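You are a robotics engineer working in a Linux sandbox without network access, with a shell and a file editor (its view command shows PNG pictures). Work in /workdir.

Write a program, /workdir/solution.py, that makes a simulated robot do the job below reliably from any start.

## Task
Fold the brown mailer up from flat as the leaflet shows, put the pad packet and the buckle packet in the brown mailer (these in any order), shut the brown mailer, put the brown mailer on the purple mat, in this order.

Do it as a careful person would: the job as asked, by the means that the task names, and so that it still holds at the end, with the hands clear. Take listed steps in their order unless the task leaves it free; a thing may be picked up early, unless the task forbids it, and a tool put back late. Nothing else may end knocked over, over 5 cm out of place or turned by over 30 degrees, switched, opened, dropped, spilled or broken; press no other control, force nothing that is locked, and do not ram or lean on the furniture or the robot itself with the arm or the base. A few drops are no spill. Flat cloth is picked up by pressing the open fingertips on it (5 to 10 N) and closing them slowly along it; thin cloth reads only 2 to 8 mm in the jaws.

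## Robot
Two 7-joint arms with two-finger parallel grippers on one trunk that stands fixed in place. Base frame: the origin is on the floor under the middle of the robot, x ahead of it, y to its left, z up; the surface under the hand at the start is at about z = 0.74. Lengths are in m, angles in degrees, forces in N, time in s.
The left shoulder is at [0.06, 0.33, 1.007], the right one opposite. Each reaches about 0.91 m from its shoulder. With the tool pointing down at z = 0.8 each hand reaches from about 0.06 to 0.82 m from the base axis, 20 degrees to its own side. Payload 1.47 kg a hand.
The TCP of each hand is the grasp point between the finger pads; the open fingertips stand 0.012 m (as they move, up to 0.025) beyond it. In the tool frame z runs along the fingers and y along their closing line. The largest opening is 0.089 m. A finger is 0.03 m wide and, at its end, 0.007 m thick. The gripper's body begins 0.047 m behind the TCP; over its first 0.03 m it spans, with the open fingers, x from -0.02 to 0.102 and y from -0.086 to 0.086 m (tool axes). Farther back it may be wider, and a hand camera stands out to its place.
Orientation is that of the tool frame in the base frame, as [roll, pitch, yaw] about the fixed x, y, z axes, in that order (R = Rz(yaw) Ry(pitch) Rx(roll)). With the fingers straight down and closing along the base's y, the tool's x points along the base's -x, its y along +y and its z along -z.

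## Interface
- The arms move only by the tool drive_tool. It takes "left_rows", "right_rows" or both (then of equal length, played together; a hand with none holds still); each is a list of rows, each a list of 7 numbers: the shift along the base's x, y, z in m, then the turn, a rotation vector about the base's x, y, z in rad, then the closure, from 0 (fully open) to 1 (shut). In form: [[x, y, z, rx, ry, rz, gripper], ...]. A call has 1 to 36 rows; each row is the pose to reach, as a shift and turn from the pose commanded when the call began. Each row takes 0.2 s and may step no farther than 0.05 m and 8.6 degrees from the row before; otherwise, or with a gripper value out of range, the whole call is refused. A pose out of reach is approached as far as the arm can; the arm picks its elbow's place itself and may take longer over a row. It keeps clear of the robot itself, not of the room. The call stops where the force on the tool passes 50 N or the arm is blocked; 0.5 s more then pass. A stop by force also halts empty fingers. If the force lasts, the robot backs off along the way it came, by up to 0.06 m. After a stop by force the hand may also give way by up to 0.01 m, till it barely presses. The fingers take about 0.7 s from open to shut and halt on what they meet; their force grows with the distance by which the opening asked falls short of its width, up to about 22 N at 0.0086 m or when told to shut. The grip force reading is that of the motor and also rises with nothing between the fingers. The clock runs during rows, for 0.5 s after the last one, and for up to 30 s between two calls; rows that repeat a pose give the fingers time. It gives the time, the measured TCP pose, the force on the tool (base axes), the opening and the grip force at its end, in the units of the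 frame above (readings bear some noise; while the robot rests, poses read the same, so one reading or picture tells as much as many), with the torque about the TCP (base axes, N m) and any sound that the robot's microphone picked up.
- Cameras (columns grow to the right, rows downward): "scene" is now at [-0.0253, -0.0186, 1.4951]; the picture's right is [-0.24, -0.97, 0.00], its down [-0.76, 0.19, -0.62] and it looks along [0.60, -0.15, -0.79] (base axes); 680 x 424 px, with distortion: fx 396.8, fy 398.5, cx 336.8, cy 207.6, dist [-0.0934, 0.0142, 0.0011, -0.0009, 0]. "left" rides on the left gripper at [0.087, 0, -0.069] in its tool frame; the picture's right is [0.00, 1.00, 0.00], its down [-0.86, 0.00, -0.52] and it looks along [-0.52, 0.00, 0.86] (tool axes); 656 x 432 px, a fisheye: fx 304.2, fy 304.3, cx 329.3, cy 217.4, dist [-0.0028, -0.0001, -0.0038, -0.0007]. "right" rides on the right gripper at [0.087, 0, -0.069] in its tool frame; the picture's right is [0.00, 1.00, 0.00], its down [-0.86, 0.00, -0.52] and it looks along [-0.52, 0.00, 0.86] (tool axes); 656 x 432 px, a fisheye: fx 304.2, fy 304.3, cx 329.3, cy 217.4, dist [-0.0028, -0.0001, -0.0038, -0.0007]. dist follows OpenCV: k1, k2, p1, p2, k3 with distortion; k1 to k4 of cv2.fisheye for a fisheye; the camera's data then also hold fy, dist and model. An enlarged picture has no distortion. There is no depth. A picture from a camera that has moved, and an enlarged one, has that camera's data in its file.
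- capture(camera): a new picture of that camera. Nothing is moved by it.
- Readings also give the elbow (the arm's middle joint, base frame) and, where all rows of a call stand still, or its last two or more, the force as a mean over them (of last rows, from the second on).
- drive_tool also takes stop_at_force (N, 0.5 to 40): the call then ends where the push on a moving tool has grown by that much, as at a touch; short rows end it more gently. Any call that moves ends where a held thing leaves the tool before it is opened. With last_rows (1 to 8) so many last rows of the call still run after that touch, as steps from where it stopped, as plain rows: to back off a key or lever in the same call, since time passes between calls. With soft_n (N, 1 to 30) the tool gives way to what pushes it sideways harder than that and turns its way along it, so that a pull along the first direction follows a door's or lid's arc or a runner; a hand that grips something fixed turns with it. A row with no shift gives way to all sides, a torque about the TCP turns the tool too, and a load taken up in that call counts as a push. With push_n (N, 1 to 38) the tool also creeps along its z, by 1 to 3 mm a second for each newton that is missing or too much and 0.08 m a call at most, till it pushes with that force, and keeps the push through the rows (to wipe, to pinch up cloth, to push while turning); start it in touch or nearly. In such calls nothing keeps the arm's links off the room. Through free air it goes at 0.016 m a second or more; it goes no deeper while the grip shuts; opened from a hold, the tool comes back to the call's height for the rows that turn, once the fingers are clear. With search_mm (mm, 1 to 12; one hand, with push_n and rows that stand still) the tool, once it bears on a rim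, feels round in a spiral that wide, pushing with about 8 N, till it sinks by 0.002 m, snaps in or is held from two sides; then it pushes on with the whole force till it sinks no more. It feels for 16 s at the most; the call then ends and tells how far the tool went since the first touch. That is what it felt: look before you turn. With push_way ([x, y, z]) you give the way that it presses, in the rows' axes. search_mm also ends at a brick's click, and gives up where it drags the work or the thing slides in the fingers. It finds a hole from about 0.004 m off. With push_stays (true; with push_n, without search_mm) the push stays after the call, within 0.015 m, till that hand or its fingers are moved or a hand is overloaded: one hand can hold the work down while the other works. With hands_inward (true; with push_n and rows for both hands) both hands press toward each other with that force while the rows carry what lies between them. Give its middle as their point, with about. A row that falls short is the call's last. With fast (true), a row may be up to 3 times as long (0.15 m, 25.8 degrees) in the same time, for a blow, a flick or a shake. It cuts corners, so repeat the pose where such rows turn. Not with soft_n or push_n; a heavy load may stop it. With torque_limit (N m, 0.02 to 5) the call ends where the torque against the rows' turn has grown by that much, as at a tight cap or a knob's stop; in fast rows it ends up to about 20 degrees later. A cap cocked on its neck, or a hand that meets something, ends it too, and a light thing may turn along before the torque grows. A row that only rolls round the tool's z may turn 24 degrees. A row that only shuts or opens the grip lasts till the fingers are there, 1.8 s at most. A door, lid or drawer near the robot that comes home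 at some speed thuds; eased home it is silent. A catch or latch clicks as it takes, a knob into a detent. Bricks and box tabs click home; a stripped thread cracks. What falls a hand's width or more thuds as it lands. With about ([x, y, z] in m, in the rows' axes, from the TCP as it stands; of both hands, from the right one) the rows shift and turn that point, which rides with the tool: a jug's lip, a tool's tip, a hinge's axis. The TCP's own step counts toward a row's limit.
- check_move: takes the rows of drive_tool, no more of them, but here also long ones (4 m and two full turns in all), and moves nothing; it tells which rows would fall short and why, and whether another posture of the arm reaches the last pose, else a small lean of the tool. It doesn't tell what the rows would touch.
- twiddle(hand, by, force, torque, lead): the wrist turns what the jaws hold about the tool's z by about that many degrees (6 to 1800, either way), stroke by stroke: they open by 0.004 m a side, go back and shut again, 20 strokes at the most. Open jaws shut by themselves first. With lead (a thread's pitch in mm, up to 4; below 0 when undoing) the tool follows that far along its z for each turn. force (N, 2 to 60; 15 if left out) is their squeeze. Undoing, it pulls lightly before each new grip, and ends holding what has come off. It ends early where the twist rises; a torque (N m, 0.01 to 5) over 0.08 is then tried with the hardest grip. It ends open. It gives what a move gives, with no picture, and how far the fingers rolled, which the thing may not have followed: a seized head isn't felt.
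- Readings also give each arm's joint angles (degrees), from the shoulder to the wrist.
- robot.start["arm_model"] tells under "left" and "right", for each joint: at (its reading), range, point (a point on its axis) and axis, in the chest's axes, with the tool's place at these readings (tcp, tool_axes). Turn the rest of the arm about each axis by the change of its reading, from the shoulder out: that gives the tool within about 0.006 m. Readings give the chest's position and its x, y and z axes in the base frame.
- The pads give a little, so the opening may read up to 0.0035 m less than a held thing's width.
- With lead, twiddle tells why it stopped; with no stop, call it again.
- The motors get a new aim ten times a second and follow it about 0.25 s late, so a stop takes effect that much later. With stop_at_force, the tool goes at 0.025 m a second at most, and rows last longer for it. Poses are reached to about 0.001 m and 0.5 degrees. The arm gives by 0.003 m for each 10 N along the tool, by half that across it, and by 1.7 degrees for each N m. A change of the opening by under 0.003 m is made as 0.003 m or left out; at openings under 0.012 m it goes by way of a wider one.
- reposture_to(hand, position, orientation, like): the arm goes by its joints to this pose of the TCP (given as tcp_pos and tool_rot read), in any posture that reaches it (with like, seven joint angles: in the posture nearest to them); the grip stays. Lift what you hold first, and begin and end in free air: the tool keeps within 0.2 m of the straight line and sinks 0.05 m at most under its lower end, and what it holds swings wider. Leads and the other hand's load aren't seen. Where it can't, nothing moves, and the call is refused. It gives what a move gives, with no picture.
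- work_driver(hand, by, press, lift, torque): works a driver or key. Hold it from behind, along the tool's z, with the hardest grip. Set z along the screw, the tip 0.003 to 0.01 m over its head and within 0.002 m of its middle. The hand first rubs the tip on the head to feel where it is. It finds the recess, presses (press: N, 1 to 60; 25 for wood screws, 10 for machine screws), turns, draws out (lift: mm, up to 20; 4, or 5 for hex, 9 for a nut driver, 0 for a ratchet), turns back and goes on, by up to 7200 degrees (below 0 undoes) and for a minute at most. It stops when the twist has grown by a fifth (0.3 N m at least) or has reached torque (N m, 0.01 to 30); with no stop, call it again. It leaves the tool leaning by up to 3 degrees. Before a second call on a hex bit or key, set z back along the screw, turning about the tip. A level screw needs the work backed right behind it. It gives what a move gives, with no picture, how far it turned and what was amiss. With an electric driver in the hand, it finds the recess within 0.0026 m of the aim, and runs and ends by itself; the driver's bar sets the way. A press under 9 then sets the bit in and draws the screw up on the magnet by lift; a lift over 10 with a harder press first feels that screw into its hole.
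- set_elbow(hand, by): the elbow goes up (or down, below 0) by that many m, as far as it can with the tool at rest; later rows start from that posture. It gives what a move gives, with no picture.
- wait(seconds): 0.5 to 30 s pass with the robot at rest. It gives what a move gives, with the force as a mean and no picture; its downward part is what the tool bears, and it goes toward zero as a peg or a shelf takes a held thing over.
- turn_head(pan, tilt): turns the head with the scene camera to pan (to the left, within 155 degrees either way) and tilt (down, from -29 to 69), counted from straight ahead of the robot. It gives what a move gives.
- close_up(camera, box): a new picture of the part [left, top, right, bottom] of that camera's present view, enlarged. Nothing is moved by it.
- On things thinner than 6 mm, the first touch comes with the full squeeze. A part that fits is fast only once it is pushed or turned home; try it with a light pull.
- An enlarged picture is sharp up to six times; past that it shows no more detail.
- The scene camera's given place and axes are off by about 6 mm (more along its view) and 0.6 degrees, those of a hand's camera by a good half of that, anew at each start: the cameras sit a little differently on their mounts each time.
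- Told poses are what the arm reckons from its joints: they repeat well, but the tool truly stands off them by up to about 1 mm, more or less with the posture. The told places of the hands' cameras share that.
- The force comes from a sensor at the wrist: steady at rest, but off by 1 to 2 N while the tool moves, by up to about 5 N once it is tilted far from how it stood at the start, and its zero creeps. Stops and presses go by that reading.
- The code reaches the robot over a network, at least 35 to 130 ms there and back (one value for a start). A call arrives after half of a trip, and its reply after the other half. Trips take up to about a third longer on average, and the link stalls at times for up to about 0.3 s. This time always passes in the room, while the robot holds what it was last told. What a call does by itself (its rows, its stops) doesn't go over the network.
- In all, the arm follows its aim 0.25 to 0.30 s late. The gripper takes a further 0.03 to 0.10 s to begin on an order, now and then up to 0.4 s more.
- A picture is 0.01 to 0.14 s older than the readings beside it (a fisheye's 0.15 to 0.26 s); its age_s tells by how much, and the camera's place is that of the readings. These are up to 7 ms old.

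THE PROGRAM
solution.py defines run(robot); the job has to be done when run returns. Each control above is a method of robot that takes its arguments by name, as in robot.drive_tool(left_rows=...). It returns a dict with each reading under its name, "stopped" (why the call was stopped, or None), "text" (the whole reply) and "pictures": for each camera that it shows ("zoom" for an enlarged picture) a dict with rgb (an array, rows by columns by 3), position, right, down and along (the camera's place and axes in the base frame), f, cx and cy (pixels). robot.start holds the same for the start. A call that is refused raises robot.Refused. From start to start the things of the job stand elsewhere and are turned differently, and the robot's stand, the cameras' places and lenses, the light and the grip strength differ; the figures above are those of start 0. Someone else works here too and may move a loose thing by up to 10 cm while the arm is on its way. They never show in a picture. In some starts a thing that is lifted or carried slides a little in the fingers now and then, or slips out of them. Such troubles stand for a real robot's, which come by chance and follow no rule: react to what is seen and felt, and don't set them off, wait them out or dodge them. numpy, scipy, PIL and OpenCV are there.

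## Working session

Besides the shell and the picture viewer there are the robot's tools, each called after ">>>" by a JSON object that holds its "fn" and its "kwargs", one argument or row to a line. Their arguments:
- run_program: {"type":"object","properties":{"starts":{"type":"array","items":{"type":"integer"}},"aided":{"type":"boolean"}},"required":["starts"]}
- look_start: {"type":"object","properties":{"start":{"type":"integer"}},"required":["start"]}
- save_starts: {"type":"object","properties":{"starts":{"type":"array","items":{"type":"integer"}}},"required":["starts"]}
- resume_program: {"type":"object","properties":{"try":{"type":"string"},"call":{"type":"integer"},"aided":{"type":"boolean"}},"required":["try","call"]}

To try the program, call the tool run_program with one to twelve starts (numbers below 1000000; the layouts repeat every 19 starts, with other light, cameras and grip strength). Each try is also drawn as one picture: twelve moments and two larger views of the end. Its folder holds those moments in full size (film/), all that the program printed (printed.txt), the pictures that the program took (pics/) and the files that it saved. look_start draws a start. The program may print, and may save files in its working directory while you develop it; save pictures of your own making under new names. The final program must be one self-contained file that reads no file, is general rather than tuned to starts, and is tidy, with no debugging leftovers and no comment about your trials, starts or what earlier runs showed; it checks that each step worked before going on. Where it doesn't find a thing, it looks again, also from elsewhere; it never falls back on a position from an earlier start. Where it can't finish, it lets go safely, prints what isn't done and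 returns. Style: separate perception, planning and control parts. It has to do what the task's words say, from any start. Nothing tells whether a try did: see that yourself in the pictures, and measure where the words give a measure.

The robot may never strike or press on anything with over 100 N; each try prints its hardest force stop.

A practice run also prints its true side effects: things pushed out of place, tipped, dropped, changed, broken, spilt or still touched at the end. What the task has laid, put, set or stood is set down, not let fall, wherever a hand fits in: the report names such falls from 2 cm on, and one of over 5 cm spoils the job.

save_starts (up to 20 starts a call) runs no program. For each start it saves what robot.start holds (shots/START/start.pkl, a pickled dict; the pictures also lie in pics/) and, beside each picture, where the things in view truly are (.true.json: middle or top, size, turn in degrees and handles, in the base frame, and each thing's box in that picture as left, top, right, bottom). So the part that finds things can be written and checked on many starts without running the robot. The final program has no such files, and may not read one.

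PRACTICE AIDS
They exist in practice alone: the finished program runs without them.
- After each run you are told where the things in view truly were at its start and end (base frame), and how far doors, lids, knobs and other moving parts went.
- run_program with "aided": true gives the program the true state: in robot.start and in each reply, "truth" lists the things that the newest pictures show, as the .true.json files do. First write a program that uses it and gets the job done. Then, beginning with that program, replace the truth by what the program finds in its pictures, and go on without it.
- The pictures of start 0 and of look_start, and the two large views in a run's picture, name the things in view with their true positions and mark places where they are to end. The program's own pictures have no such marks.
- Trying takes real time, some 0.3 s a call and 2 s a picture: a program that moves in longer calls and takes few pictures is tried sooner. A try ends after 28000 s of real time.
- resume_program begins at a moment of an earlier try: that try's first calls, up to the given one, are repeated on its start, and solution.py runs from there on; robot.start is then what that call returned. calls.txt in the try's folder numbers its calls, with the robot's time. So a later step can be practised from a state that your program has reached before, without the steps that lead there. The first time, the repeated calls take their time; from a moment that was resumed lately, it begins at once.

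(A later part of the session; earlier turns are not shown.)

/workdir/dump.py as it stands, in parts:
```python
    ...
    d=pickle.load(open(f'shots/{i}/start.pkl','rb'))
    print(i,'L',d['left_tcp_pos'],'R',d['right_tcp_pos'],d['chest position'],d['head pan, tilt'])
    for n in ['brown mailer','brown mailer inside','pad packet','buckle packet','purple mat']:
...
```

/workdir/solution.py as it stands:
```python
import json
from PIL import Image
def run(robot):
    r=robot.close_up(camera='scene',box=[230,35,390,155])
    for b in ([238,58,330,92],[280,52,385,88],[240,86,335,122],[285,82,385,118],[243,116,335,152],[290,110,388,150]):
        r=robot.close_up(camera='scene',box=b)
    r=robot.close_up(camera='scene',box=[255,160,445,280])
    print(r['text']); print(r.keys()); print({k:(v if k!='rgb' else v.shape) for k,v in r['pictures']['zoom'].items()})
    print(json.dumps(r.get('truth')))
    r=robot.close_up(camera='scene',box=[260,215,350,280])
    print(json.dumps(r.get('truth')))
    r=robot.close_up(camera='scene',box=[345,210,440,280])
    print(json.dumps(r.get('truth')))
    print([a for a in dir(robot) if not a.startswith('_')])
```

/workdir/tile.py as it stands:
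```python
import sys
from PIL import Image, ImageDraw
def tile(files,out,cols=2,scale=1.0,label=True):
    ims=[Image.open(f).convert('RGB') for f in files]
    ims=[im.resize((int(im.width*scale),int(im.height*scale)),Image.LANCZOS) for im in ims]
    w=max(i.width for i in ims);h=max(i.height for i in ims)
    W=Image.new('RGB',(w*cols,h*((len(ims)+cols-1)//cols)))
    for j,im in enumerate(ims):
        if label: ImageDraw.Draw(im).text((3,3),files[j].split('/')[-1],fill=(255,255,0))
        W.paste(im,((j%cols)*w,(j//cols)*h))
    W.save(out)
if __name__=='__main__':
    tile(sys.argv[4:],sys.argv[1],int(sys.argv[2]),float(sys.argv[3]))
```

View /workdir/pics/t.png

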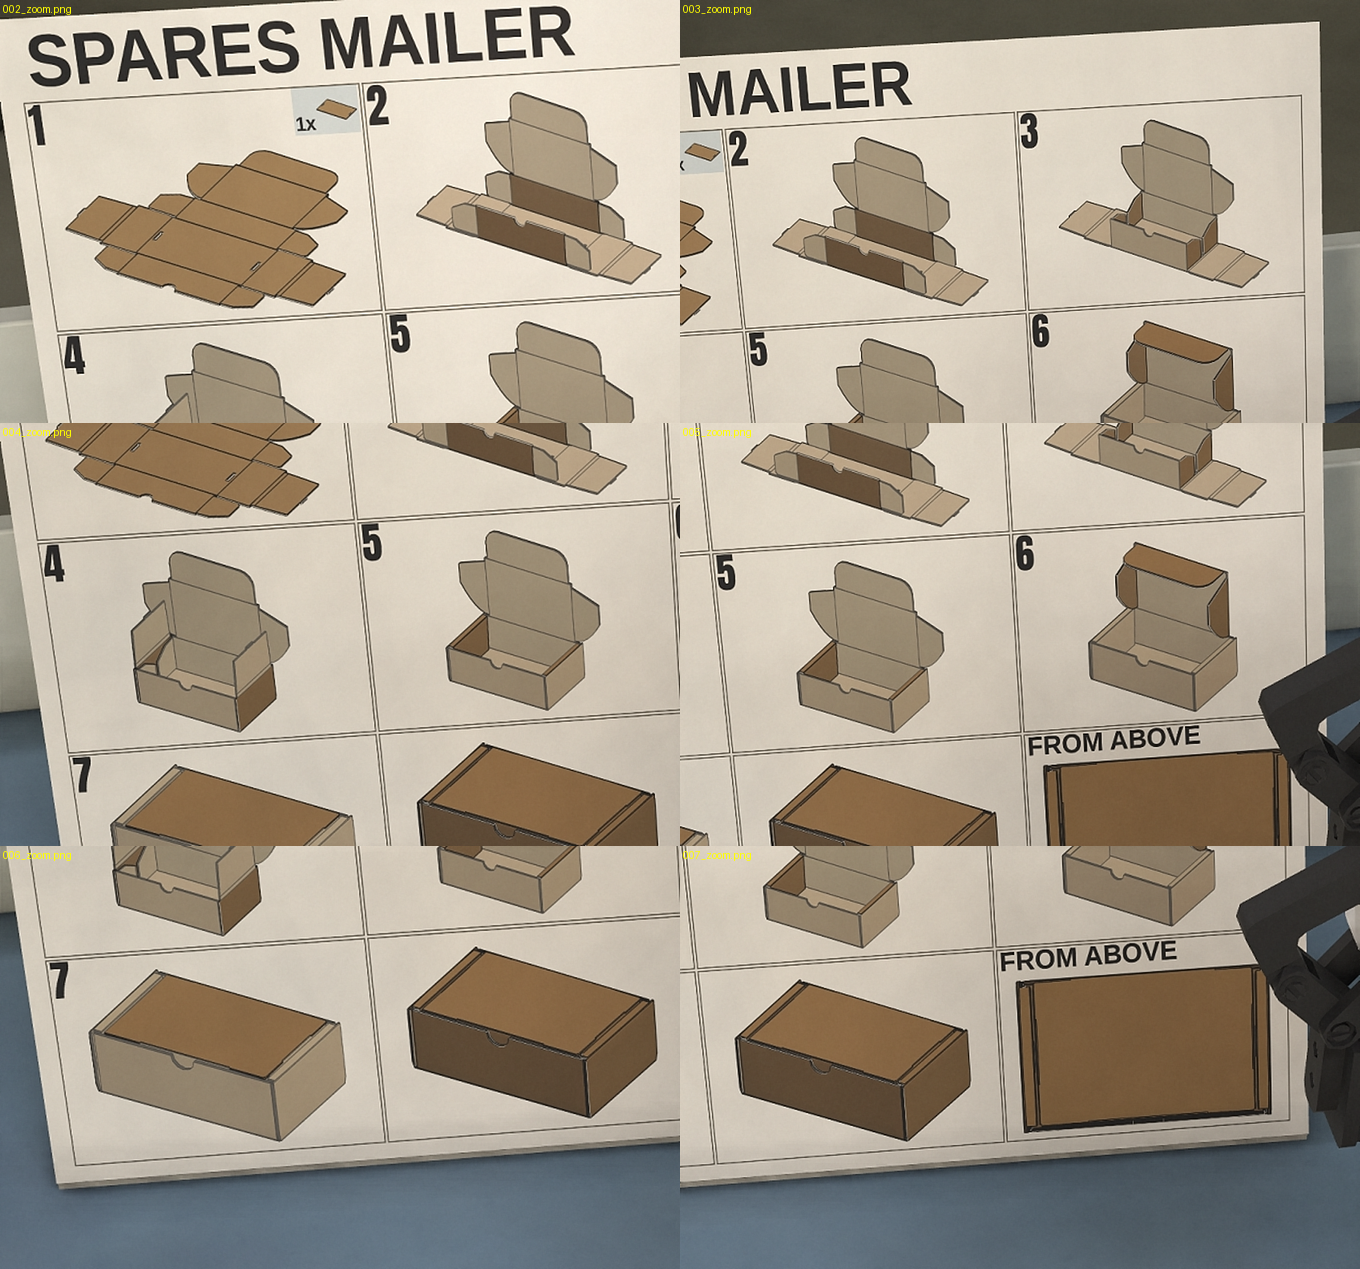

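View /workdir/pics/t2.png

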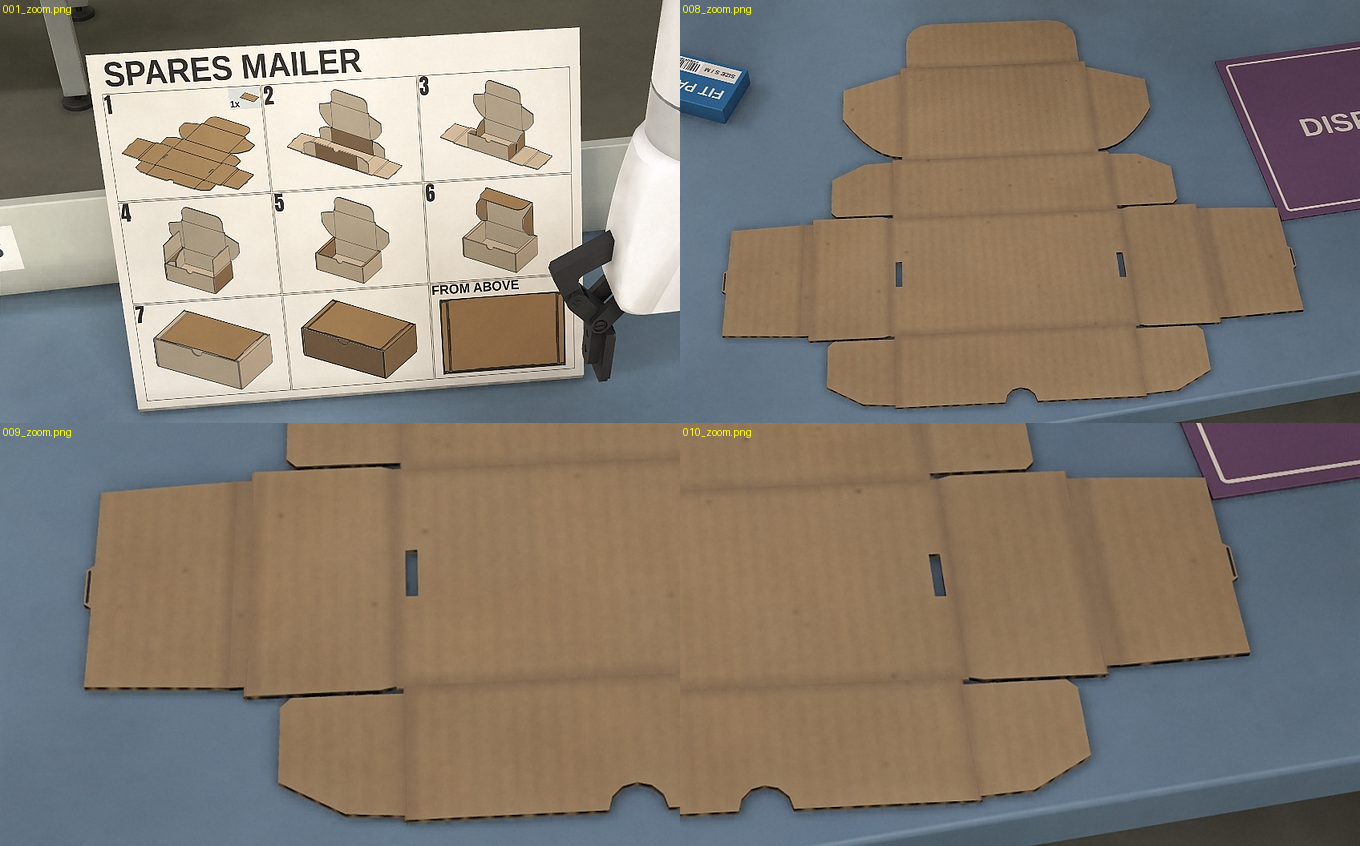

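View /workdir/runs/002_start1/film.png

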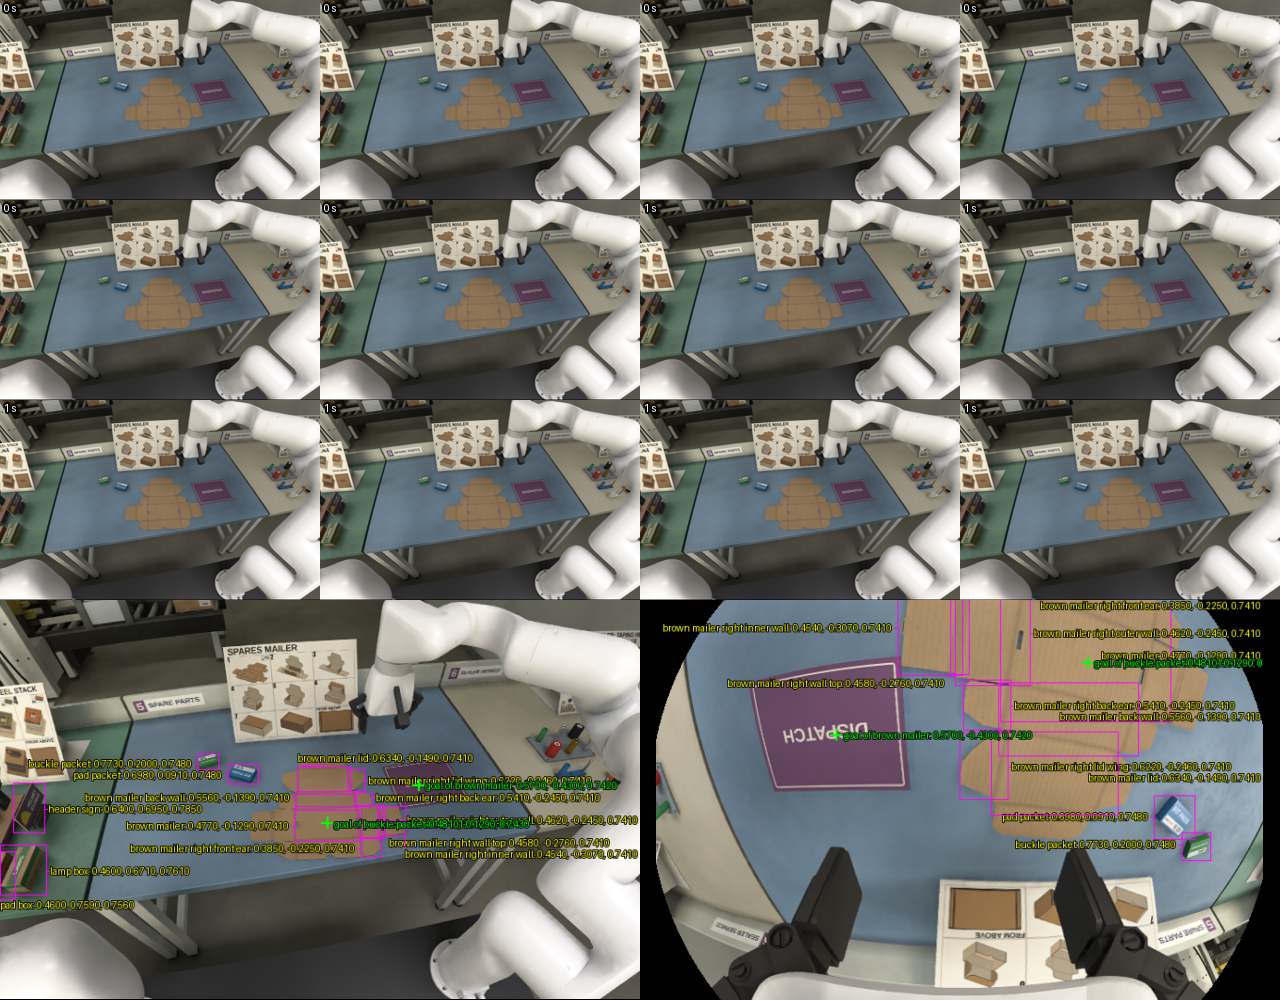

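```bash
cd /workdir; cat > geo.py <<'E'
import json,pickle,numpy as np,collections
acc=collections.defaultdict(list)
for i in range(19):
    T={}
    for c in ['scene','left','right']:
        for t in json.load(open(f'shots/{i}/pics/000_{c}.true.json'))['things']:
            T[t['name']]=t
    c=np.array(T['brown mailer']['centre'][:2]);y=np.radians(T['brown mailer']['yaw'])
    # refine yaw
    num=den=0
    for n,t in T.items():
        if 'pivot' in t and n.startswith('brown'):
            d=np.array(t['centre'][:2])-c
            a=np.arctan2(d[1],d[0])-y
            if 'ear' in n or 'wing' in n: continue
            a=(a+np.pi/4)%(np.pi/2)-np.pi/4
            num+=a*(d@d);den+=d@d
    y+=num/den
    R=np.array([[np.cos(y),np.sin(y)],[-np.sin(y),np.cos(y)]])
    for n,t in T.items():
        if 'pivot' in t and n.startswith('brown'):
            acc[n].append(np.r_[R@(np.array(t['pivot'][:2])-c),t['pivot'][2]-.74,R@(np.array(t['centre'][:2])-c),R@np.array(t['axis'][:2])/1000])
np.set_printoptions(precision=1,suppress=True)
for n in sorted(acc): print(f'{n:32s}',len(acc[n]),np.mean(acc[n],0)*1000)
E
python3 geo.py
cat > ortho.py <<'E'
import json,numpy as np,cv2
def load(p):
    d=json.load(open(p.replace('.png','.json')))
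    d={k:(np.array(v) if isinstance(v,list) else v) for k,v in d.items()}
    d['rgb']=cv2.imread(p)[:,:,::-1].copy()
    return d
def project(pic,P):
    d=np.asarray(P,float)-pic['position']
    x,y,z=d@pic['right'],d@pic['down'],d@pic['along']
    m=pic.get('model')
    if m=='fisheye':
        r=np.hypot(x,y)+1e-12;t=np.arctan2(r,z);k=pic['dist']
        s=t*(1+k[0]*t**2+k[1]*t**4+k[2]*t**6+k[3]*t**8)/r
        u,v=x*s,y*s
    else:
        u,v=x/z,y/z
        if m=='radial':
            k1,k2,p1,p2,k3=pic['dist'];r2=u*u+v*v;s=1+k1*r2+k2*r2**2+k3*r2**3
            u,v=u*s+2*p1*u*v+p2*(r2+2*u*u),v*s+p1*(r2+2*v*v)+2*p2*u*v
    return np.stack([pic['f']*u+pic['cx'],pic.get('fy',pic['f'])*v+pic['cy']],-1)
def ortho(pic,c,yaw,xr,yr,res,z=0.743):
    xs=np.arange(xr[0],xr[1],res);ys=np.arange(yr[1],yr[0],-res)
    X,Y=np.meshgrid(xs,ys);a=np.radians(yaw)
    P=np.stack([c[0]+X*np.cos(a)-Y*np.sin(a),c[1]+X*np.sin(a)+Y*np.cos(a),X*0+z],-1)
    uv=project(pic,P).astype(np.float32)
    return cv2.remap(pic['rgb'],uv[...,0],uv[...,1],cv2.INTER_CUBIC)
if __name__=='__main__':
    p=load('runs/002_start1/pics/008_zoom.png')
    res=1/3000
    im=ortho(p,(0.477,-0.129),-97.3,(-.23,.23),(-.13,.28),res)
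    for x in np.arange(-.22,.23,.02):
        u=int((x+.23)/res);cv2.line(im,(u,0),(u,im.shape[0]),(255,255,255),1);cv2.putText(im,str(round(x*1000)),(u+2,12),0,.4,(255,255,0))
    for y in np.arange(-.12,.28,.02):
        v=int((.28-y)/res);cv2.line(im,(0,v),(im.shape[1],v),(255,255,255),1);cv2.putText(im,str(round(y*1000)),(2,v-2),0,.4,(255,255,0))
    im0=ortho(p,(0.477,-0.129),-97.3,(-.23,.23),(-.13,.28),res)
    cv2.imwrite('pics/t.png',cv2.addWeighted(im,.5,im0,.5,0)[:,:,::-1])
E
python3 ortho.py; python3 -c "
import importlib
for m in ['matplotlib','numba','sklearn','skimage','scipy','cv2']:
    try: print(m,importlib.import_module(m).__version__)
    except Exception as e: print(m,'no')
"; which gcc g++ cc
```

```text
brown mailer back wall           16 [-0.  51.4  1.1  0.  80.2  1.  -0. ]
brown mailer front wall          12 [  0.  -51.7   1.2  -0.1 -79.7  -1.    0. ]
brown mailer left back ear       8 [ -84.9   80.5    1.  -107.4   78.5    0.     1. ]
brown mailer left front ear      12 [ -84.9  -80.6    1.2 -107.3  -78.5    0.     1. ]
brown mailer left inner wall     7 [-152.     0.1    1.3 -180.    -0.     0.     1. ]
brown mailer left lid wing       7 [-76.9 156.6   1.  -97.6 158.6   0.    1. ]
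brown mailer left outer wall     10 [ -88.     0.1    1.1 -116.7   -0.1    0.     1. ]
brown mailer left wall top       12 [-145.2    0.     1.2 -148.7   -0.1    0.     1. ]
brown mailer lid                 10 [ -0.  108.3   1.3  -0.  158.4   1.   -0. ]
brown mailer right back ear      16 [ 84.9  80.7   1.3 107.5  78.4  -0.   -1. ]
brown mailer right front ear     15 [ 84.9 -80.6   1.2 107.4 -78.6  -0.   -1. ]
brown mailer right inner wall    16 [152.   -0.1   1.4 179.8  -0.1  -0.   -1. ]
brown mailer right lid wing      11 [ 77.  156.8   1.2  97.7 158.8  -0.   -1. ]
brown mailer right outer wall    19 [ 88.4  -0.    1.2 117.1   0.   -0.   -1. ]
brown mailer right wall top      16 [145.5  -0.2   1.3 148.9  -0.   -0.   -1. ]
brown mailer tuck flap           7 [  0.1 208.1   1.3   0.  233.2   1.   -0. ]
matplotlib no
numba no
sklearn no
skimage no
scipy 1.16.1
cv2 4.12.0which: no gcc in (/usr/local/sbin:/usr/local/bin:/usr/sbin:/usr/bin:/sbin:/bin)
which: no g++ in (/usr/local/sbin:/usr/local/bin:/usr/sbin:/usr/bin:/sbin:/bin)
which: no cc in (/usr/local/sbin:/usr/local/bin:/usr/sbin:/usr/bin:/sbin:/bin)
```

View /workdir/pics/t.png

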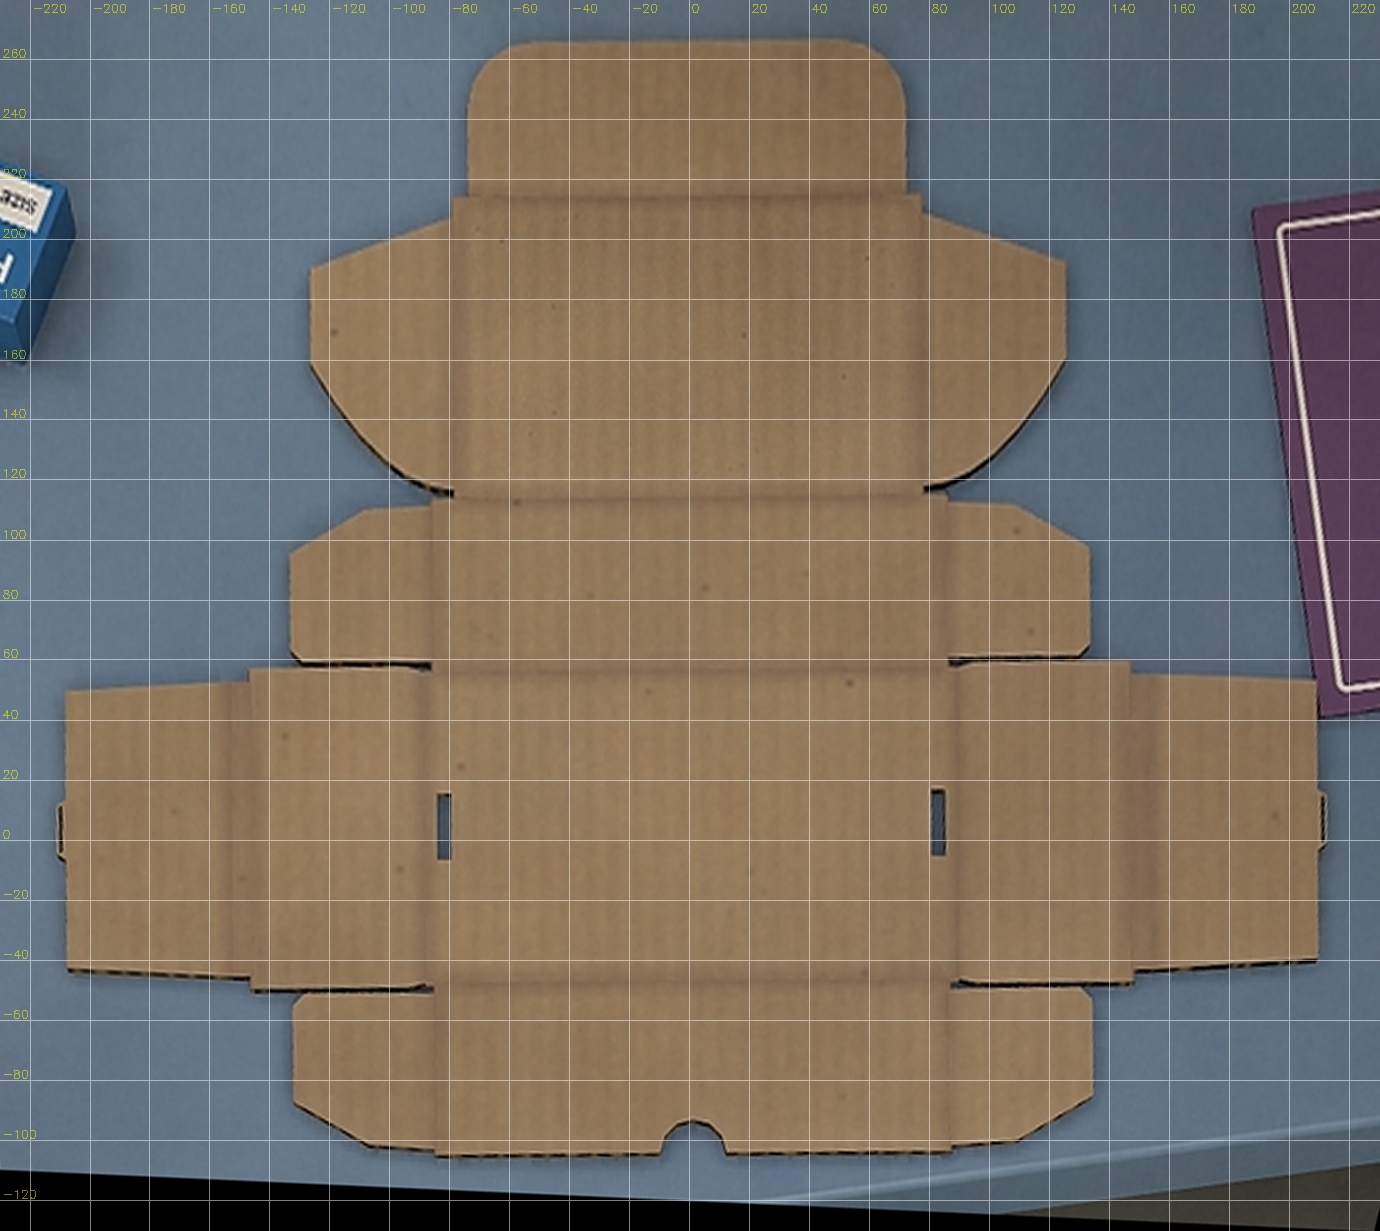

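```bash
mkdir -p /workdir/dev; cd /workdir/dev; cat > lib.py <<'E'
import json, time
import numpy as np
from scipy.spatial.transform import Rotation as Rot
np.set_printoptions(precision=1, suppress=True, linewidth=200)
TABLE=0.74
def rz(a): return Rot.from_euler('z',a,degrees=True).as_matrix()
def rot(axis,a):
    axis=np.asarray(axis,float); return Rot.from_rotvec(axis/np.linalg.norm(axis)*np.radians(a)).as_matrix()
def cosd(a): return np.cos(np.radians(a))
def sind(a): return np.sin(np.radians(a))
def aim(cam,toward=0,lean=0):
    """tool down, camera at azimuth cam, body leaning toward azimuth"""
    return rot([-sind(toward),cosd(toward),0],lean)@rz(cam)@np.diag([1.,-1,-1])
def tip_len(gap):
    y=gap/2-9.0
    return 59.1+61+np.sqrt(55.0**2-y*y)-150.0
class Pose:
    """tip point (mm, work frame), rotation, gap mm"""
    def __init__(s,p,R,gap): s.p=np.array(p,float); s.R=np.array(R); s.gap=float(gap)
    def but(s,p=None,R=None,gap=None,d=(0,0,0),x=None,y=None,z=None):
        q=np.array(s.p if p is None else p,float)+d
        for i,v in enumerate((x,y,z)):
            if v is not None: q[i]=v
        return Pose(q,s.R if R is None else R,s.gap if gap is None else gap)
def mix(a,b,t):
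    w=Rot.from_matrix(b.R@a.R.T).as_rotvec()
    return Pose(a.p+(b.p-a.p)*t,Rot.from_rotvec(w*t).as_matrix()@a.R,a.gap+(b.gap-a.gap)*t)
def ang(a,b): return np.degrees(Rot.from_matrix(b@a.T).magnitude())
H=('left','right')
SHORT={'front wall':'F','back wall':'B','lid':'lid','tuck flap':'tuck','left front ear':'LFe','left back ear':'LBe','right front ear':'RFe','right back ear':'RBe','left outer wall':'Lo','left wall top':'Lt','left inner wall':'Li','right outer wall':'Ro','right wall top':'Rt','right inner wall':'Ri','left lid wing':'Lw','right lid wing':'Rw'}
class Bot:
    def __init__(s,robot):
        s.r=robot; s.last=robot.start; s.n=0
        s.o=np.array([0,0,TABLE]); s.W=np.eye(3); s.cmd={}; s.things={}
        s.note(robot.start)
        for h in H: s.sync(h,s.last[h+'_finger_gap']*1000)
    def note(s,r):
        for t in r.get('truth') or []: s.things[t['name']]=t
    def call(s,name,**k):
        r=getattr(s.r,name)(**k); s.n+=1; s.note(r)
        if 'left_tcp_pos' in r: s.last=r
        s.reply=r
        return r
    def frame(s,x,y,yaw): s.o=np.array([x,y,TABLE]); s.W=rz(yaw)
    def true_frame(s):
        T={t['name']:t for t in getattr(s,'reply',s.last)['truth']}
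        c=np.array(T['brown mailer']['centre'][:2]);y=np.radians(T['brown mailer']['yaw'])
        piv={'front wall':(0,-51.5),'back wall':(0,51.5),'left outer wall':(-88.2,0),'right outer wall':(88.2,0)}
        flat={'lid':(0,108.3),'tuck flap':(0,208.1),'left wall top':(-145.3,0),'right wall top':(145.3,0),'left inner wall':(-152,0),'right inner wall':(152,0),'left lid wing':(-77,156.7),'right lid wing':(77,156.7)}
        A=[(0,0)];B=[c]
        for n,t in T.items():
            k=n[13:]
            if k in piv: A.append(piv[k]);B.append(t['pivot'][:2])
            if k in flat and t['pivot'][2]<0.7435: A.append(flat[k]);B.append(t['pivot'][:2])
        A=np.array(A)/1000;B=np.array(B);a=A-A.mean(0);b=B-B.mean(0)
        w=0.0033
        y=np.arctan2((a[:,0]*b[:,1]-a[:,1]*b[:,0]).sum()+w*np.sin(y),(a*b).sum()+w*np.cos(y))
        c=B.mean(0)-rz(np.degrees(y))[:2,:2]@A.mean(0)
        s.frame(c[0],c[1],np.degrees(y)); print('frame %.4f %.4f %.2f'%(c[0],c[1],np.degrees(y)))
    def meas_tcp(s,h): return np.array(s.last[h+'_tcp_pos']),Rot.from_euler('xyz',s.last[h+'_tool_rot'],degrees=True).as_matrix()
    def sync(s,h,gap=None):
        p,R=s.meas_tcp(h); s.cmd[h]=(p,R,s.cmd[h][2] if gap is None else gap)
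    def to_tcp(s,q):
        R=s.W@q.R; return s.o+s.W@q.p/1000-R[:,2]*tip_len(q.gap)/1000,R,q.gap
    def from_tcp(s,p,R,g): return Pose(s.W.T@((p-s.o)*1000+R[:,2]*tip_len(g)),s.W.T@R,g)
    def at(s,h): return s.from_tcp(*s.cmd[h])
    def meas(s,h): return s.from_tcp(*s.meas_tcp(h),s.last[h+'_finger_gap']*1000)
    def force(s,h): return s.W.T@np.array(s.last[h+'_ft_force'])
    def rows(s,h,poses):
        p0,R0,_=s.cmd[h]; out=[]
        for q in poses:
            p,R,g=s.to_tcp(q)
            out.append([*map(float,p-p0),*map(float,Rot.from_matrix(R@R0.T).as_rotvec()),float(np.clip(1-g/88.9,0,1))])
        return out
    def dense(s,paths,step,turn):
        n=max(len(v) for v in paths.values()); out={h:[] for h in paths}; cur={h:s.at(h) for h in paths}
        for i in range(n):
            tg={h:v[min(i,len(v)-1)] for h,v in paths.items()}
            k=max(max(np.linalg.norm(tg[h].p-cur[h].p)/step,ang(cur[h].R,tg[h].R)/turn,abs(tg[h].gap-cur[h].gap)/25) for h in paths)
            k=max(1,int(np.ceil(k-1e-6)))
            for h in paths: out[h]+=[mix(cur[h],tg[h],(j+1)/k) for j in range(k)]
            cur=tg
        return out
    def go(s,step=35,turn=8,opts={},**paths):
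        paths={h:(v if isinstance(v,list) else [v]) for h,v in paths.items()}
        D=s.dense(paths,step,turn); n=len(next(iter(D.values()))); i=0
        while i<n:
            j=i+1
            while j<min(n,i+36) and all(ang(s.at(h).R,D[h][j].R)<170 for h in D): j+=1
            r=s.call('drive_tool',**{h+'_rows':s.rows(h,D[h][i:j]) for h in D},**opts)
            snd=[l for l in r['text'].split('\n') if 'sound' in l or 'heard' in l or 'click' in l]
            if snd: print('   #%d'%s.n,snd)
            if r['stopped']:
                if 'stop_at_force' not in opts: print('   #%d STOPPED'%s.n,r['stopped'])
                for h in D: s.sync(h,D[h][j-1].gap)
                return False
            for h in D: s.cmd[h]=s.to_tcp(D[h][j-1])
            for h in D:
                e=np.linalg.norm(s.meas_tcp(h)[0]-s.cmd[h][0])*1000
                if e>8 or ang(s.meas_tcp(h)[1],s.cmd[h][1])>4: print('   #%d LAG'%s.n,h,e,ang(s.meas_tcp(h)[1],s.cmd[h][1]),r['text'][:300])
            i=j
        return True
    def touch(s,h,d,f=3,step=2):
        return not s.go(step=step,opts={'stop_at_force':f},**{h:s.at(h).but(d=d)})
    def jump(s,h,q,like=None):
        p,R,g=s.to_tcp(q)
        k={} if like is None else {'like':list(like)}
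        s.call('reposture_to',hand=h,position=list(map(float,p)),orientation=list(map(float,Rot.from_matrix(R).as_euler('xyz',degrees=True))),**k); s.sync(h)
    def state(s,tag=''):
        T={t['name']:t for t in getattr(s,'reply',s.last).get('truth') or []}
        o=' '.join('%s=%.0f'%(v,T['brown mailer '+k]['now']) for k,v in SHORT.items() if 'brown mailer '+k in T)
        if 'brown mailer' in T:
            m=T['brown mailer']; o+=' | box %s yaw %.0f tilt %.0f'%(s.W.T@(np.array(m['centre'])-s.o)*1000,m['yaw'],m['tilt'])
        print('#%d %s: %s'%(s.n,tag,o))
    def show(s,h,tag=''):
        m=s.meas(h); print('#%d %s %s cmd %s meas %s gap %.1f F %s J %s'%(s.n,tag,h[0],s.at(h).p,m.p,m.gap,s.force(h),np.round(s.last[h+'_joint angles']).astype(int)))
    def snap(s,c=(0,20,30),half=210):
        pic=getattr(s,'scene',None) or s.r.start.get('pictures',{}).get('scene') or s.call('capture',camera='scene')['pictures']['scene']
        s.scene=pic
        d=s.o+s.W@np.array(c)/1000-pic['position']; z=d@pic['along']
        u=pic['f']*(d@pic['right'])/z+pic['cx']; v=pic['f']*(d@pic['down'])/z+pic['cy']; w=pic['f']*half/1000/z
        return s.call('close_up',camera='scene',box=[int(u-w),int(v-w*.62),int(u+w),int(v+w*.62)])
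E
cat > e1.py <<'E'
def run(robot):
    b=Bot(robot); b.true_frame(); b.state()
    t=time.time()
    b.go(right=Pose((240,25,60),aim(-90),0))
    print(time.time()-t,b.last['text'],b.last.keys(),b.last.get('pictures',{}).keys()); b.state(); b.show('right')
    for g in (20,40,60,0):
        b.go(right=[b.at('right').but(gap=g)]*3); b.show('right','gap %d'%g)
    b.go(right=b.at('right').but(z=8))
    b.touch('right',(0,0,-12),3,1); print(b.last['text']); b.show('right','touch')
    b.call('wait',seconds=0.5); b.show('right','wait')
    b.go(right=[b.at('right')]*3); b.show('right','zero rows')
    b.go(right=b.at('right').but(d=(0,0,10))); b.show('right','up')
    b.sync('right')
    for z in (2,1,0,-1,-2,-3):
        b.go(right=[b.at('right').but(z=z)]*3); b.show('right','z')
    b.go(right=b.at('right').but(z=20))
    for lean in (20,40,55,65):
        b.go(right=Pose((240,25,20),aim(-90,0,lean),0)); b.show('right','lean %d'%lean)
        b.touch('right',(0,0,-22),2,1); b.show('right','touch')
        b.go(right=b.at('right').but(z=20)); b.sync('right')
    b.snap((240,25,40),120)
    b.call('capture',camera='right')
    print(time.time()-t)
E
cat > mk <<'E'
#!/bin/bash
cd /workdir/dev; cat lib.py "$@" > ../solution.py; python3 -m py_compile ../solution.py
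E
chmod +x mk; ./mk e1.py
```

```text
(no output)
```

>>> {"fn": "run_program", "kwargs": {
  "starts": [10],
  "aided": true
}}

```text
start 10: the program ran to its end; ended at 48 s after 31 calls; force stops 0; side effects: none; picture: runs/003_start10/film.png
truly, at the start (base frame, m): brown mailer middle [0.483, 0.019, 0.741], turned -103.0 degrees; pad packet middle [0.728, 0.32, 0.748], turned -75.0 degrees; brown mailer inside top [0.486, 0.018, 0.743], turned -103.0 degrees; buckle packet middle [0.71, 0.427, 0.748], turned -177.0 degrees; purple mat top [0.57, -0.35, 0.742], turned -90.0 degrees; brown mailer right wall top middle [0.449, -0.126, 0.741], turned to -0.0 degrees (shut 90.0, open 0.0); brown mailer right outer wall middle [0.456, -0.095, 0.741], turned to -0.0 degrees (shut 90.0, open 0.0); brown mailer right inner wall middle [0.441, -0.156, 0.741], turned to -0.0 degrees (shut 90.0, open 0.0); brown mailer right front ear middle [0.382, -0.068, 0.741], turned to -0.0 degrees (shut 90.0, open 0.0); brown mailer right back ear middle [0.535, -0.104, 0.741], turned to 0.0 degrees (shut 90.0, open 0.0); brown mailer front wall middle [0.405, 0.037, 0.741], turned to 0.0 degrees (shut 90.0, open 0.0); brown mailer back wall middle [0.561, 0.0, 0.741], turned to -0.0 degrees (shut 90.0, open 0.0); brown mailer right lid wing middle [0.615, -0.113, 0.741], turned to 0.0 degrees (shut 90.0, open 0.0); lamp box middle [0.46, 0.771, 0.761], turned -3.0 degrees; brown mailer lid middle [0.637, -0.017, 0.741], turned to -0.0 degrees (shut 90.0, open 0.0); pad box middle [0.46, 0.859, 0.756], turned -2.0 degrees
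truly, at the end (base frame, m): brown mailer middle [0.483, 0.019, 0.741], turned -103.0 degrees; pad packet middle [0.728, 0.32, 0.748], turned -75.0 degrees; brown mailer inside top [0.486, 0.018, 0.743], turned -103.0 degrees; buckle packet middle [0.71, 0.427, 0.748], turned -177.0 degrees; purple mat top [0.57, -0.35, 0.742], turned -90.0 degrees; brown mailer right inner wall middle [0.441, -0.156, 0.741], turned to -0.0 degrees (shut 90.0, open 0.0); brown mailer right wall top middle [0.449, -0.126, 0.741], turned to -0.0 degrees (shut 90.0, open 0.0); brown mailer right outer wall middle [0.456, -0.095, 0.741], turned to -0.0 degrees (shut 90.0, open 0.0); brown mailer right back ear middle [0.535, -0.104, 0.741], turned to 0.0 degrees (shut 90.0, open 0.0); brown mailer right front ear middle [0.382, -0.068, 0.741], turned to -0.0 degrees (shut 90.0, open 0.0); brown mailer right lid wing middle [0.615, -0.113, 0.741], turned to 0.0 degrees (shut 90.0, open 0.0); brown mailer back wall middle [0.561, 0.0, 0.741], turned to -0.0 degrees (shut 90.0, open 0.0); brown mailer front wall middle [0.405, 0.037, 0.741], turned to 0.0 degrees (shut 90.0, open 0.0); brown mailer lid middle [0.637, -0.017, 0.741], turned to -0.0 degrees (shut 90.0, open 0.0); lamp box middle [0.46, 0.771, 0.761], turned -3.0 degrees; brown mailer tuck flap middle [0.71, -0.034, 0.741], turned to -0.0 degrees (shut 90.0, open 0.0)
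truly, parts that move: brown mailer right wall top turns from 90 (shut) to 0 (open) degrees: -0 at the start, -0 to -0 on the way, -0 at the end; brown mailer right outer wall turns from 90 (shut) to 0 (open) degrees: -0 at the start, -0 to -0 on the way, -0 at the end; brown mailer right inner wall turns from 90 (shut) to 0 (open) degrees: -0 at the start, -0 to -0 on the way, -0 at the end; brown mailer right front ear turns from 90 (shut) to 0 (open) degrees: -0 at the start, -0 to -0 on the way, -0 at the end; brown mailer right back ear turns from 90 (shut) to 0 (open) degrees: 0 at the start, 0 to 0 on the way, 0 at the end; brown mailer front wall turns from 90 (shut) to 0 (open) degrees: 0 at the start, 0 to 0 on the way, 0 at the end; brown mailer back wall turns from 90 (shut) to 0 (open) degrees: -0 at the start, -0 to -0 on the way, -0 at the end; brown mailer right lid wing turns from 90 (shut) to 0 (open) degrees: 0 at the start, 0 to 0 on the way, 0 at the end
, 0.0, 0.0], [0.0, 1.0, 0.0], [0.0, 0.0, 1.0]]
head pan, tilt: [-5.4, 52.3]
stopped in row 11 (right hand): the force on the tool changed by as much as was asked; the commanded pose now lies on the row's line, as far along as the tool got
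#7 touch r cmd [239.6  25.2  -0.7] meas [239.6  25.2  -0.7] gap 0.0 F [-0.1  0.1  0.2] J [  28   12  -11  142    6   26 -155]
#8 wait r cmd [239.6  25.2  -0.7] meas [239.7  25.2  -0.7] gap 0.0 F [0.  0.  0.1] J [  28   12  -11  142    6   26 -155]
#9 zero rows r cmd [239.6  25.2  -0.7] meas [239.7  25.2  -0.7] gap 0.0 F [0.2 0.1 0.1] J [  28   12  -11  142    6   26 -155]
#10 up r cmd [239.6  25.2   9.3] meas [240.   24.6   9.3] gap 0.0 F [ 0.1 -0.1 -0.1] J [  28   10  -12  142    5   28 -155]
#11 z r cmd [240.   24.6   2. ] meas [240.   25.2   2.2] gap 0.0 F [-0.   0.2  0.2] J [  27   11  -11  142    5   27 -155]
#12 z r cmd [240.   24.6   1. ] meas [239.9  24.9   1.2] gap 0.0 F [-0.1  0.1  0.1] J [  27   12  -11  142    5   27 -155]
#13 z r cmd [240.   24.6  -0. ] meas [239.9  25.1   0.2] gap 0.0 F [-0.1  0.2  0. ] J [  27   12  -11  142    5   26 -155]
#14 z r cmd [240.   24.6  -1. ] meas [239.8  25.2  -0.3] gap 0.0 F [0.1 0.2 1.5] J [  27   12  -11  142    5   26 -155]
#15 z r cmd [240.   24.6  -2. ] meas [239.8  25.2  -0.3] gap 0.0 F [ 0.4 -0.3  2.8] J [  27   12  -11  142    5   26 -155]
#16 z r cmd [240.   24.6  -3. ] meas [239.8  25.2  -0.3] gap 0.0 F [ 0.9 -1.1  5.3] J [  27   12  -11  142    5   26 -155]
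#18 lean 20 r cmd [240.  25.  20.] meas [239.2  25.6  20.5] gap 0.0 F [-0.2  0.5  0.2] J [ -74   32   74  148  -32   22 -141]
#19 touch r cmd [239.9  25.4   1.4] meas [239.9  25.4   1.4] gap 0.0 F [-0.1  0.5  0.6] J [ -68   33   66  147  -34   18 -140]
#21 lean 40 r cmd [240.  25.  20.] meas [238.9  25.4  20.8] gap 0.0 F [-0.2  0.7  0.4] J [ -86   53   70  150  -34   17 -156]
#22 touch r cmd [239.6  25.2   3.3] meas [239.6  25.2   3.3] gap 0.0 F [-0.2  0.6  0.7] J [ -83   54   66  149  -36   15 -156]
#24 lean 55 r cmd [240.  25.  20.] meas [240.1  25.5  19.7] gap 0.0 F [0.2 1.2 0.2] J [ -95   74   66  147  -40   23 -165]
#25 touch r cmd [239.9  25.7   6.2] meas [239.9  25.7   6.2] gap 0.0 F [-0.2  0.8  0.8] J [ -95   79   64  145  -49   26 -160]
#27 lean 65 r cmd [240.  25.  20.] meas [238.7  25.1  20.9] gap 0.0 F [-0.4  1.2  0.3] J [-103   92   63  144  -48   32 -167]
#28 touch r cmd [239.7  24.9  19.9] meas [239.7  24.9  19.9] gap 0.0 F [-0.3  1.   0.5] J [-103   93   63  144  -50   33 -166]
66.91200399398804
```

```bash
cd /workdir; head -c 3300 runs/003_start10/printed.txt; ls runs/003_start10/pics;  python3 tile.py pics/t.png 2 1 runs/003_start10/pics/0[0-9][1-9]*.png
```

```text
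frame 0.4826 0.0187 -103.18
#0 : F=0 B=-0 lid=-0 RFe=-0 RBe=0 Ro=-0 Rt=-0 Ri=-0 Rw=0 | box [-0.4  0.4  1. ] yaw -103 tilt 0
2.414628028869629 time: 1.9
left_tcp_pos: [0.3137, 0.6401, 0.9883]
left_tool_rot: [180.0, 0.0, -179.9]
left_ft_force: [0.1, 0.2, 0.1]
left_torque: [-0.02, 0.0, 0.01]
left_finger_gap: 0.0888
left_grip_force: 0.1
left_joint angles: [-23.9, -15.5, -24.5, 128.0, -6.9, 66.3, 135.2]
left_elbow: [0.022, 0.3371, 1.3021]
right_tcp_pos: [0.4529, -0.2209, 0.8248]
right_tool_rot: [179.9, -0.3, 166.9]
right_ft_force: [0.3, 0.0, 0.3]
right_torque: [0.0, 0.02, 0.0]
right_finger_gap: 0.0
right_grip_force: 22.5
right_joint angles: [28.8, 2.3, -13.3, 140.6, 1.2, 37.4, -152.4]
right_elbow: [0.1211, -0.3101, 1.2981]
right joints allow a turn about the tool's z of: [320.0, -20.0]
chest position: [-0.0001, 0.0001, 1.007]
chest axes: [[1.0, 0.0, 0.0], [0.0, 1.0, 0.0], [0.0, 0.0, 1.0]]
head pan, tilt: [-5.4, 52.3] dict_keys(['stopped', 'text', 'time', 'left_tcp_pos', 'left_tool_rot', 'left_ft_force', 'left_torque', 'left_finger_gap', 'left_grip_force', 'left_joint angles', 'left_elbow', 'right_tcp_pos', 'right_tool_rot', 'right_ft_force', 'right_torque', 'right_finger_gap', 'right_grip_force', 'right_joint angles', 'right_elbow', "right joints allow a turn about the tool's z of", 'chest position', 'chest axes', 'head pan, tilt', 'truth', 'pictures']) dict_keys([])
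#1 : F=0 B=-0 lid=-0 tuck=-0 RFe=-0 RBe=0 Ro=-0 Rt=-0 Ri=-0 Rw=0 | box [-0.4  0.4  1. ] yaw -103 tilt 0
#1  r cmd [240.  25.  60.] meas [240.   25.6  60.4] gap 0.0 F [-0.1  0.3  0.3] J [  29    2  -13  141    1   37 -152]
#2 gap 20 r cmd [240.  25.  60.] meas [239.9  24.9  59.9] gap 19.9 F [-0.1  0.1  0. ] J [  29    2  -13  141    1   37 -152]
#3 gap 40 r cmd [240.  25.  60.] meas [240.   24.7  59.9] gap 40.0 F [-0.1  0.1 -0.1] J [  29    2  -13  141    1   37 -152]
#4 gap 60 r cmd [240.  25.  60.] meas [239.9  24.5  60.1] gap 60.0 F [0. 0. 0.] J [  29    3  -13  141    1   36 -152]
#5 gap 0 r cmd [240.  25.  60.] meas [239.9  25.   59.7] gap 0.0 F [ 0.   0.  -0.1] J [  29    2  -13  141    1   37 -152]
time: 11.8
left_tcp_pos: [0.3136, 0.6401, 0.9884]
left_tool_rot: [180.0, 0.0, -179.9]
left_ft_force: [-0.1, -0.2, 0.2]
left_torque: [0.03, -0.02, 0.01]
left_finger_gap: 0.0888
left_grip_force: 0.1
left_joint angles: [-23.9, -15.5, -24.5, 128.0, -6.9, 66.3, 135.2]
left_elbow: [0.022, 0.3371, 1.3021]
right_tcp_pos: [0.4525, -0.2204, 0.7637]
right_tool_rot: [179.9, -0.1, 166.9]
right_ft_force: [0.1, 0.1, 0.2]
right_torque: [0.01, -0.01, 0.0]
right_finger_gap: 0.0
right_grip_force: 22.8
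right_joint angles: [27.6, 11.8, -11.4, 142.1, 5.5, 26.5, -155.4]
right_elbow: [0.1629, -0.288, 1.2829]
right joints allow a turn about the tool's z of: [360.0, -20.0]
chest position: [-0.0001, 0.0001, 1.007]
chest axes: [[1.0, 0.0, 0.0], [0.0, 1.0, 0.0], [0.0, 0.0, 1.0]]
head pan, tilt: [-5.4, 52.3]
stopped in row 11 (right hand): the force on the tool changed by as much as was asked; the commanded pose now lies on the row's line, as far along as the tool got
#7 touch r cmd [239.6  25.2  -0.7] meas [239.6  25.2  -0.7] gap 0.0 F [-0.1  0.1  0.2] J [  28   12  -11  142    6   26 -155]
#8 wait r cmd [239.6  25.2  -0.7] meas [239.7  25.2  -0.7] gap 0.0 F [0.  0.  0.1] J [  28   12  -11  142    6   26 -155]
000_left.json
000_left.png
000_right.json
000_right.png
000_scene.json
000_scene.png
037_zoom.json
037_zoom.png
038_right.json
038_right.png
```

View /workdir/pics/t.png

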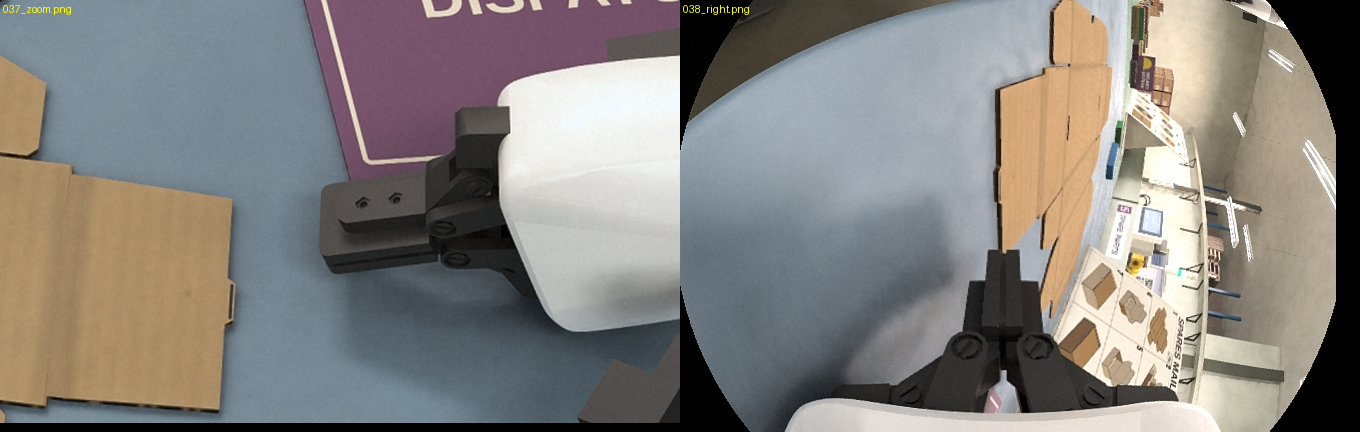

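```bash
cd /workdir/dev; cat > e2.py <<'E'
def run(robot):
    b=Bot(robot); b.true_frame()
    b.go(right=Pose((222,28,30),aim(-90),0))
    b.jump('left',Pose((-50,0,150),aim(-90,180,20),88.9)); b.show('left')
    b.go(left=Pose((-50,0,12),aim(-90,180,20),0))
    b.go(left=b.at('left').but(z=-1),right=b.at('right').but(z=0.3),step=5); b.show('left')
    b.touch('right',(-12,0,0),3,1); b.show('right','edge'); b.state()
    x0=b.meas('right').p[0]; R=x0-6-88.2-1.0
    def P(a): return Pose((88.2+6+R*cosd(a),28,0.3+R*sind(a)),aim(-90),0)
    b.go(right=[P(0)]*2); b.show('right'); b.state()
    b.go(right=[P(a) for a in (1,2,3,4,5)]); b.show('right'); b.state()
    b.go(right=[P(a) for a in (7,10,13,16,20)]); b.show('right'); b.state()
    b.snap((100,0,30),150)
E
./mk e2.py
```

```text
(no output)
```

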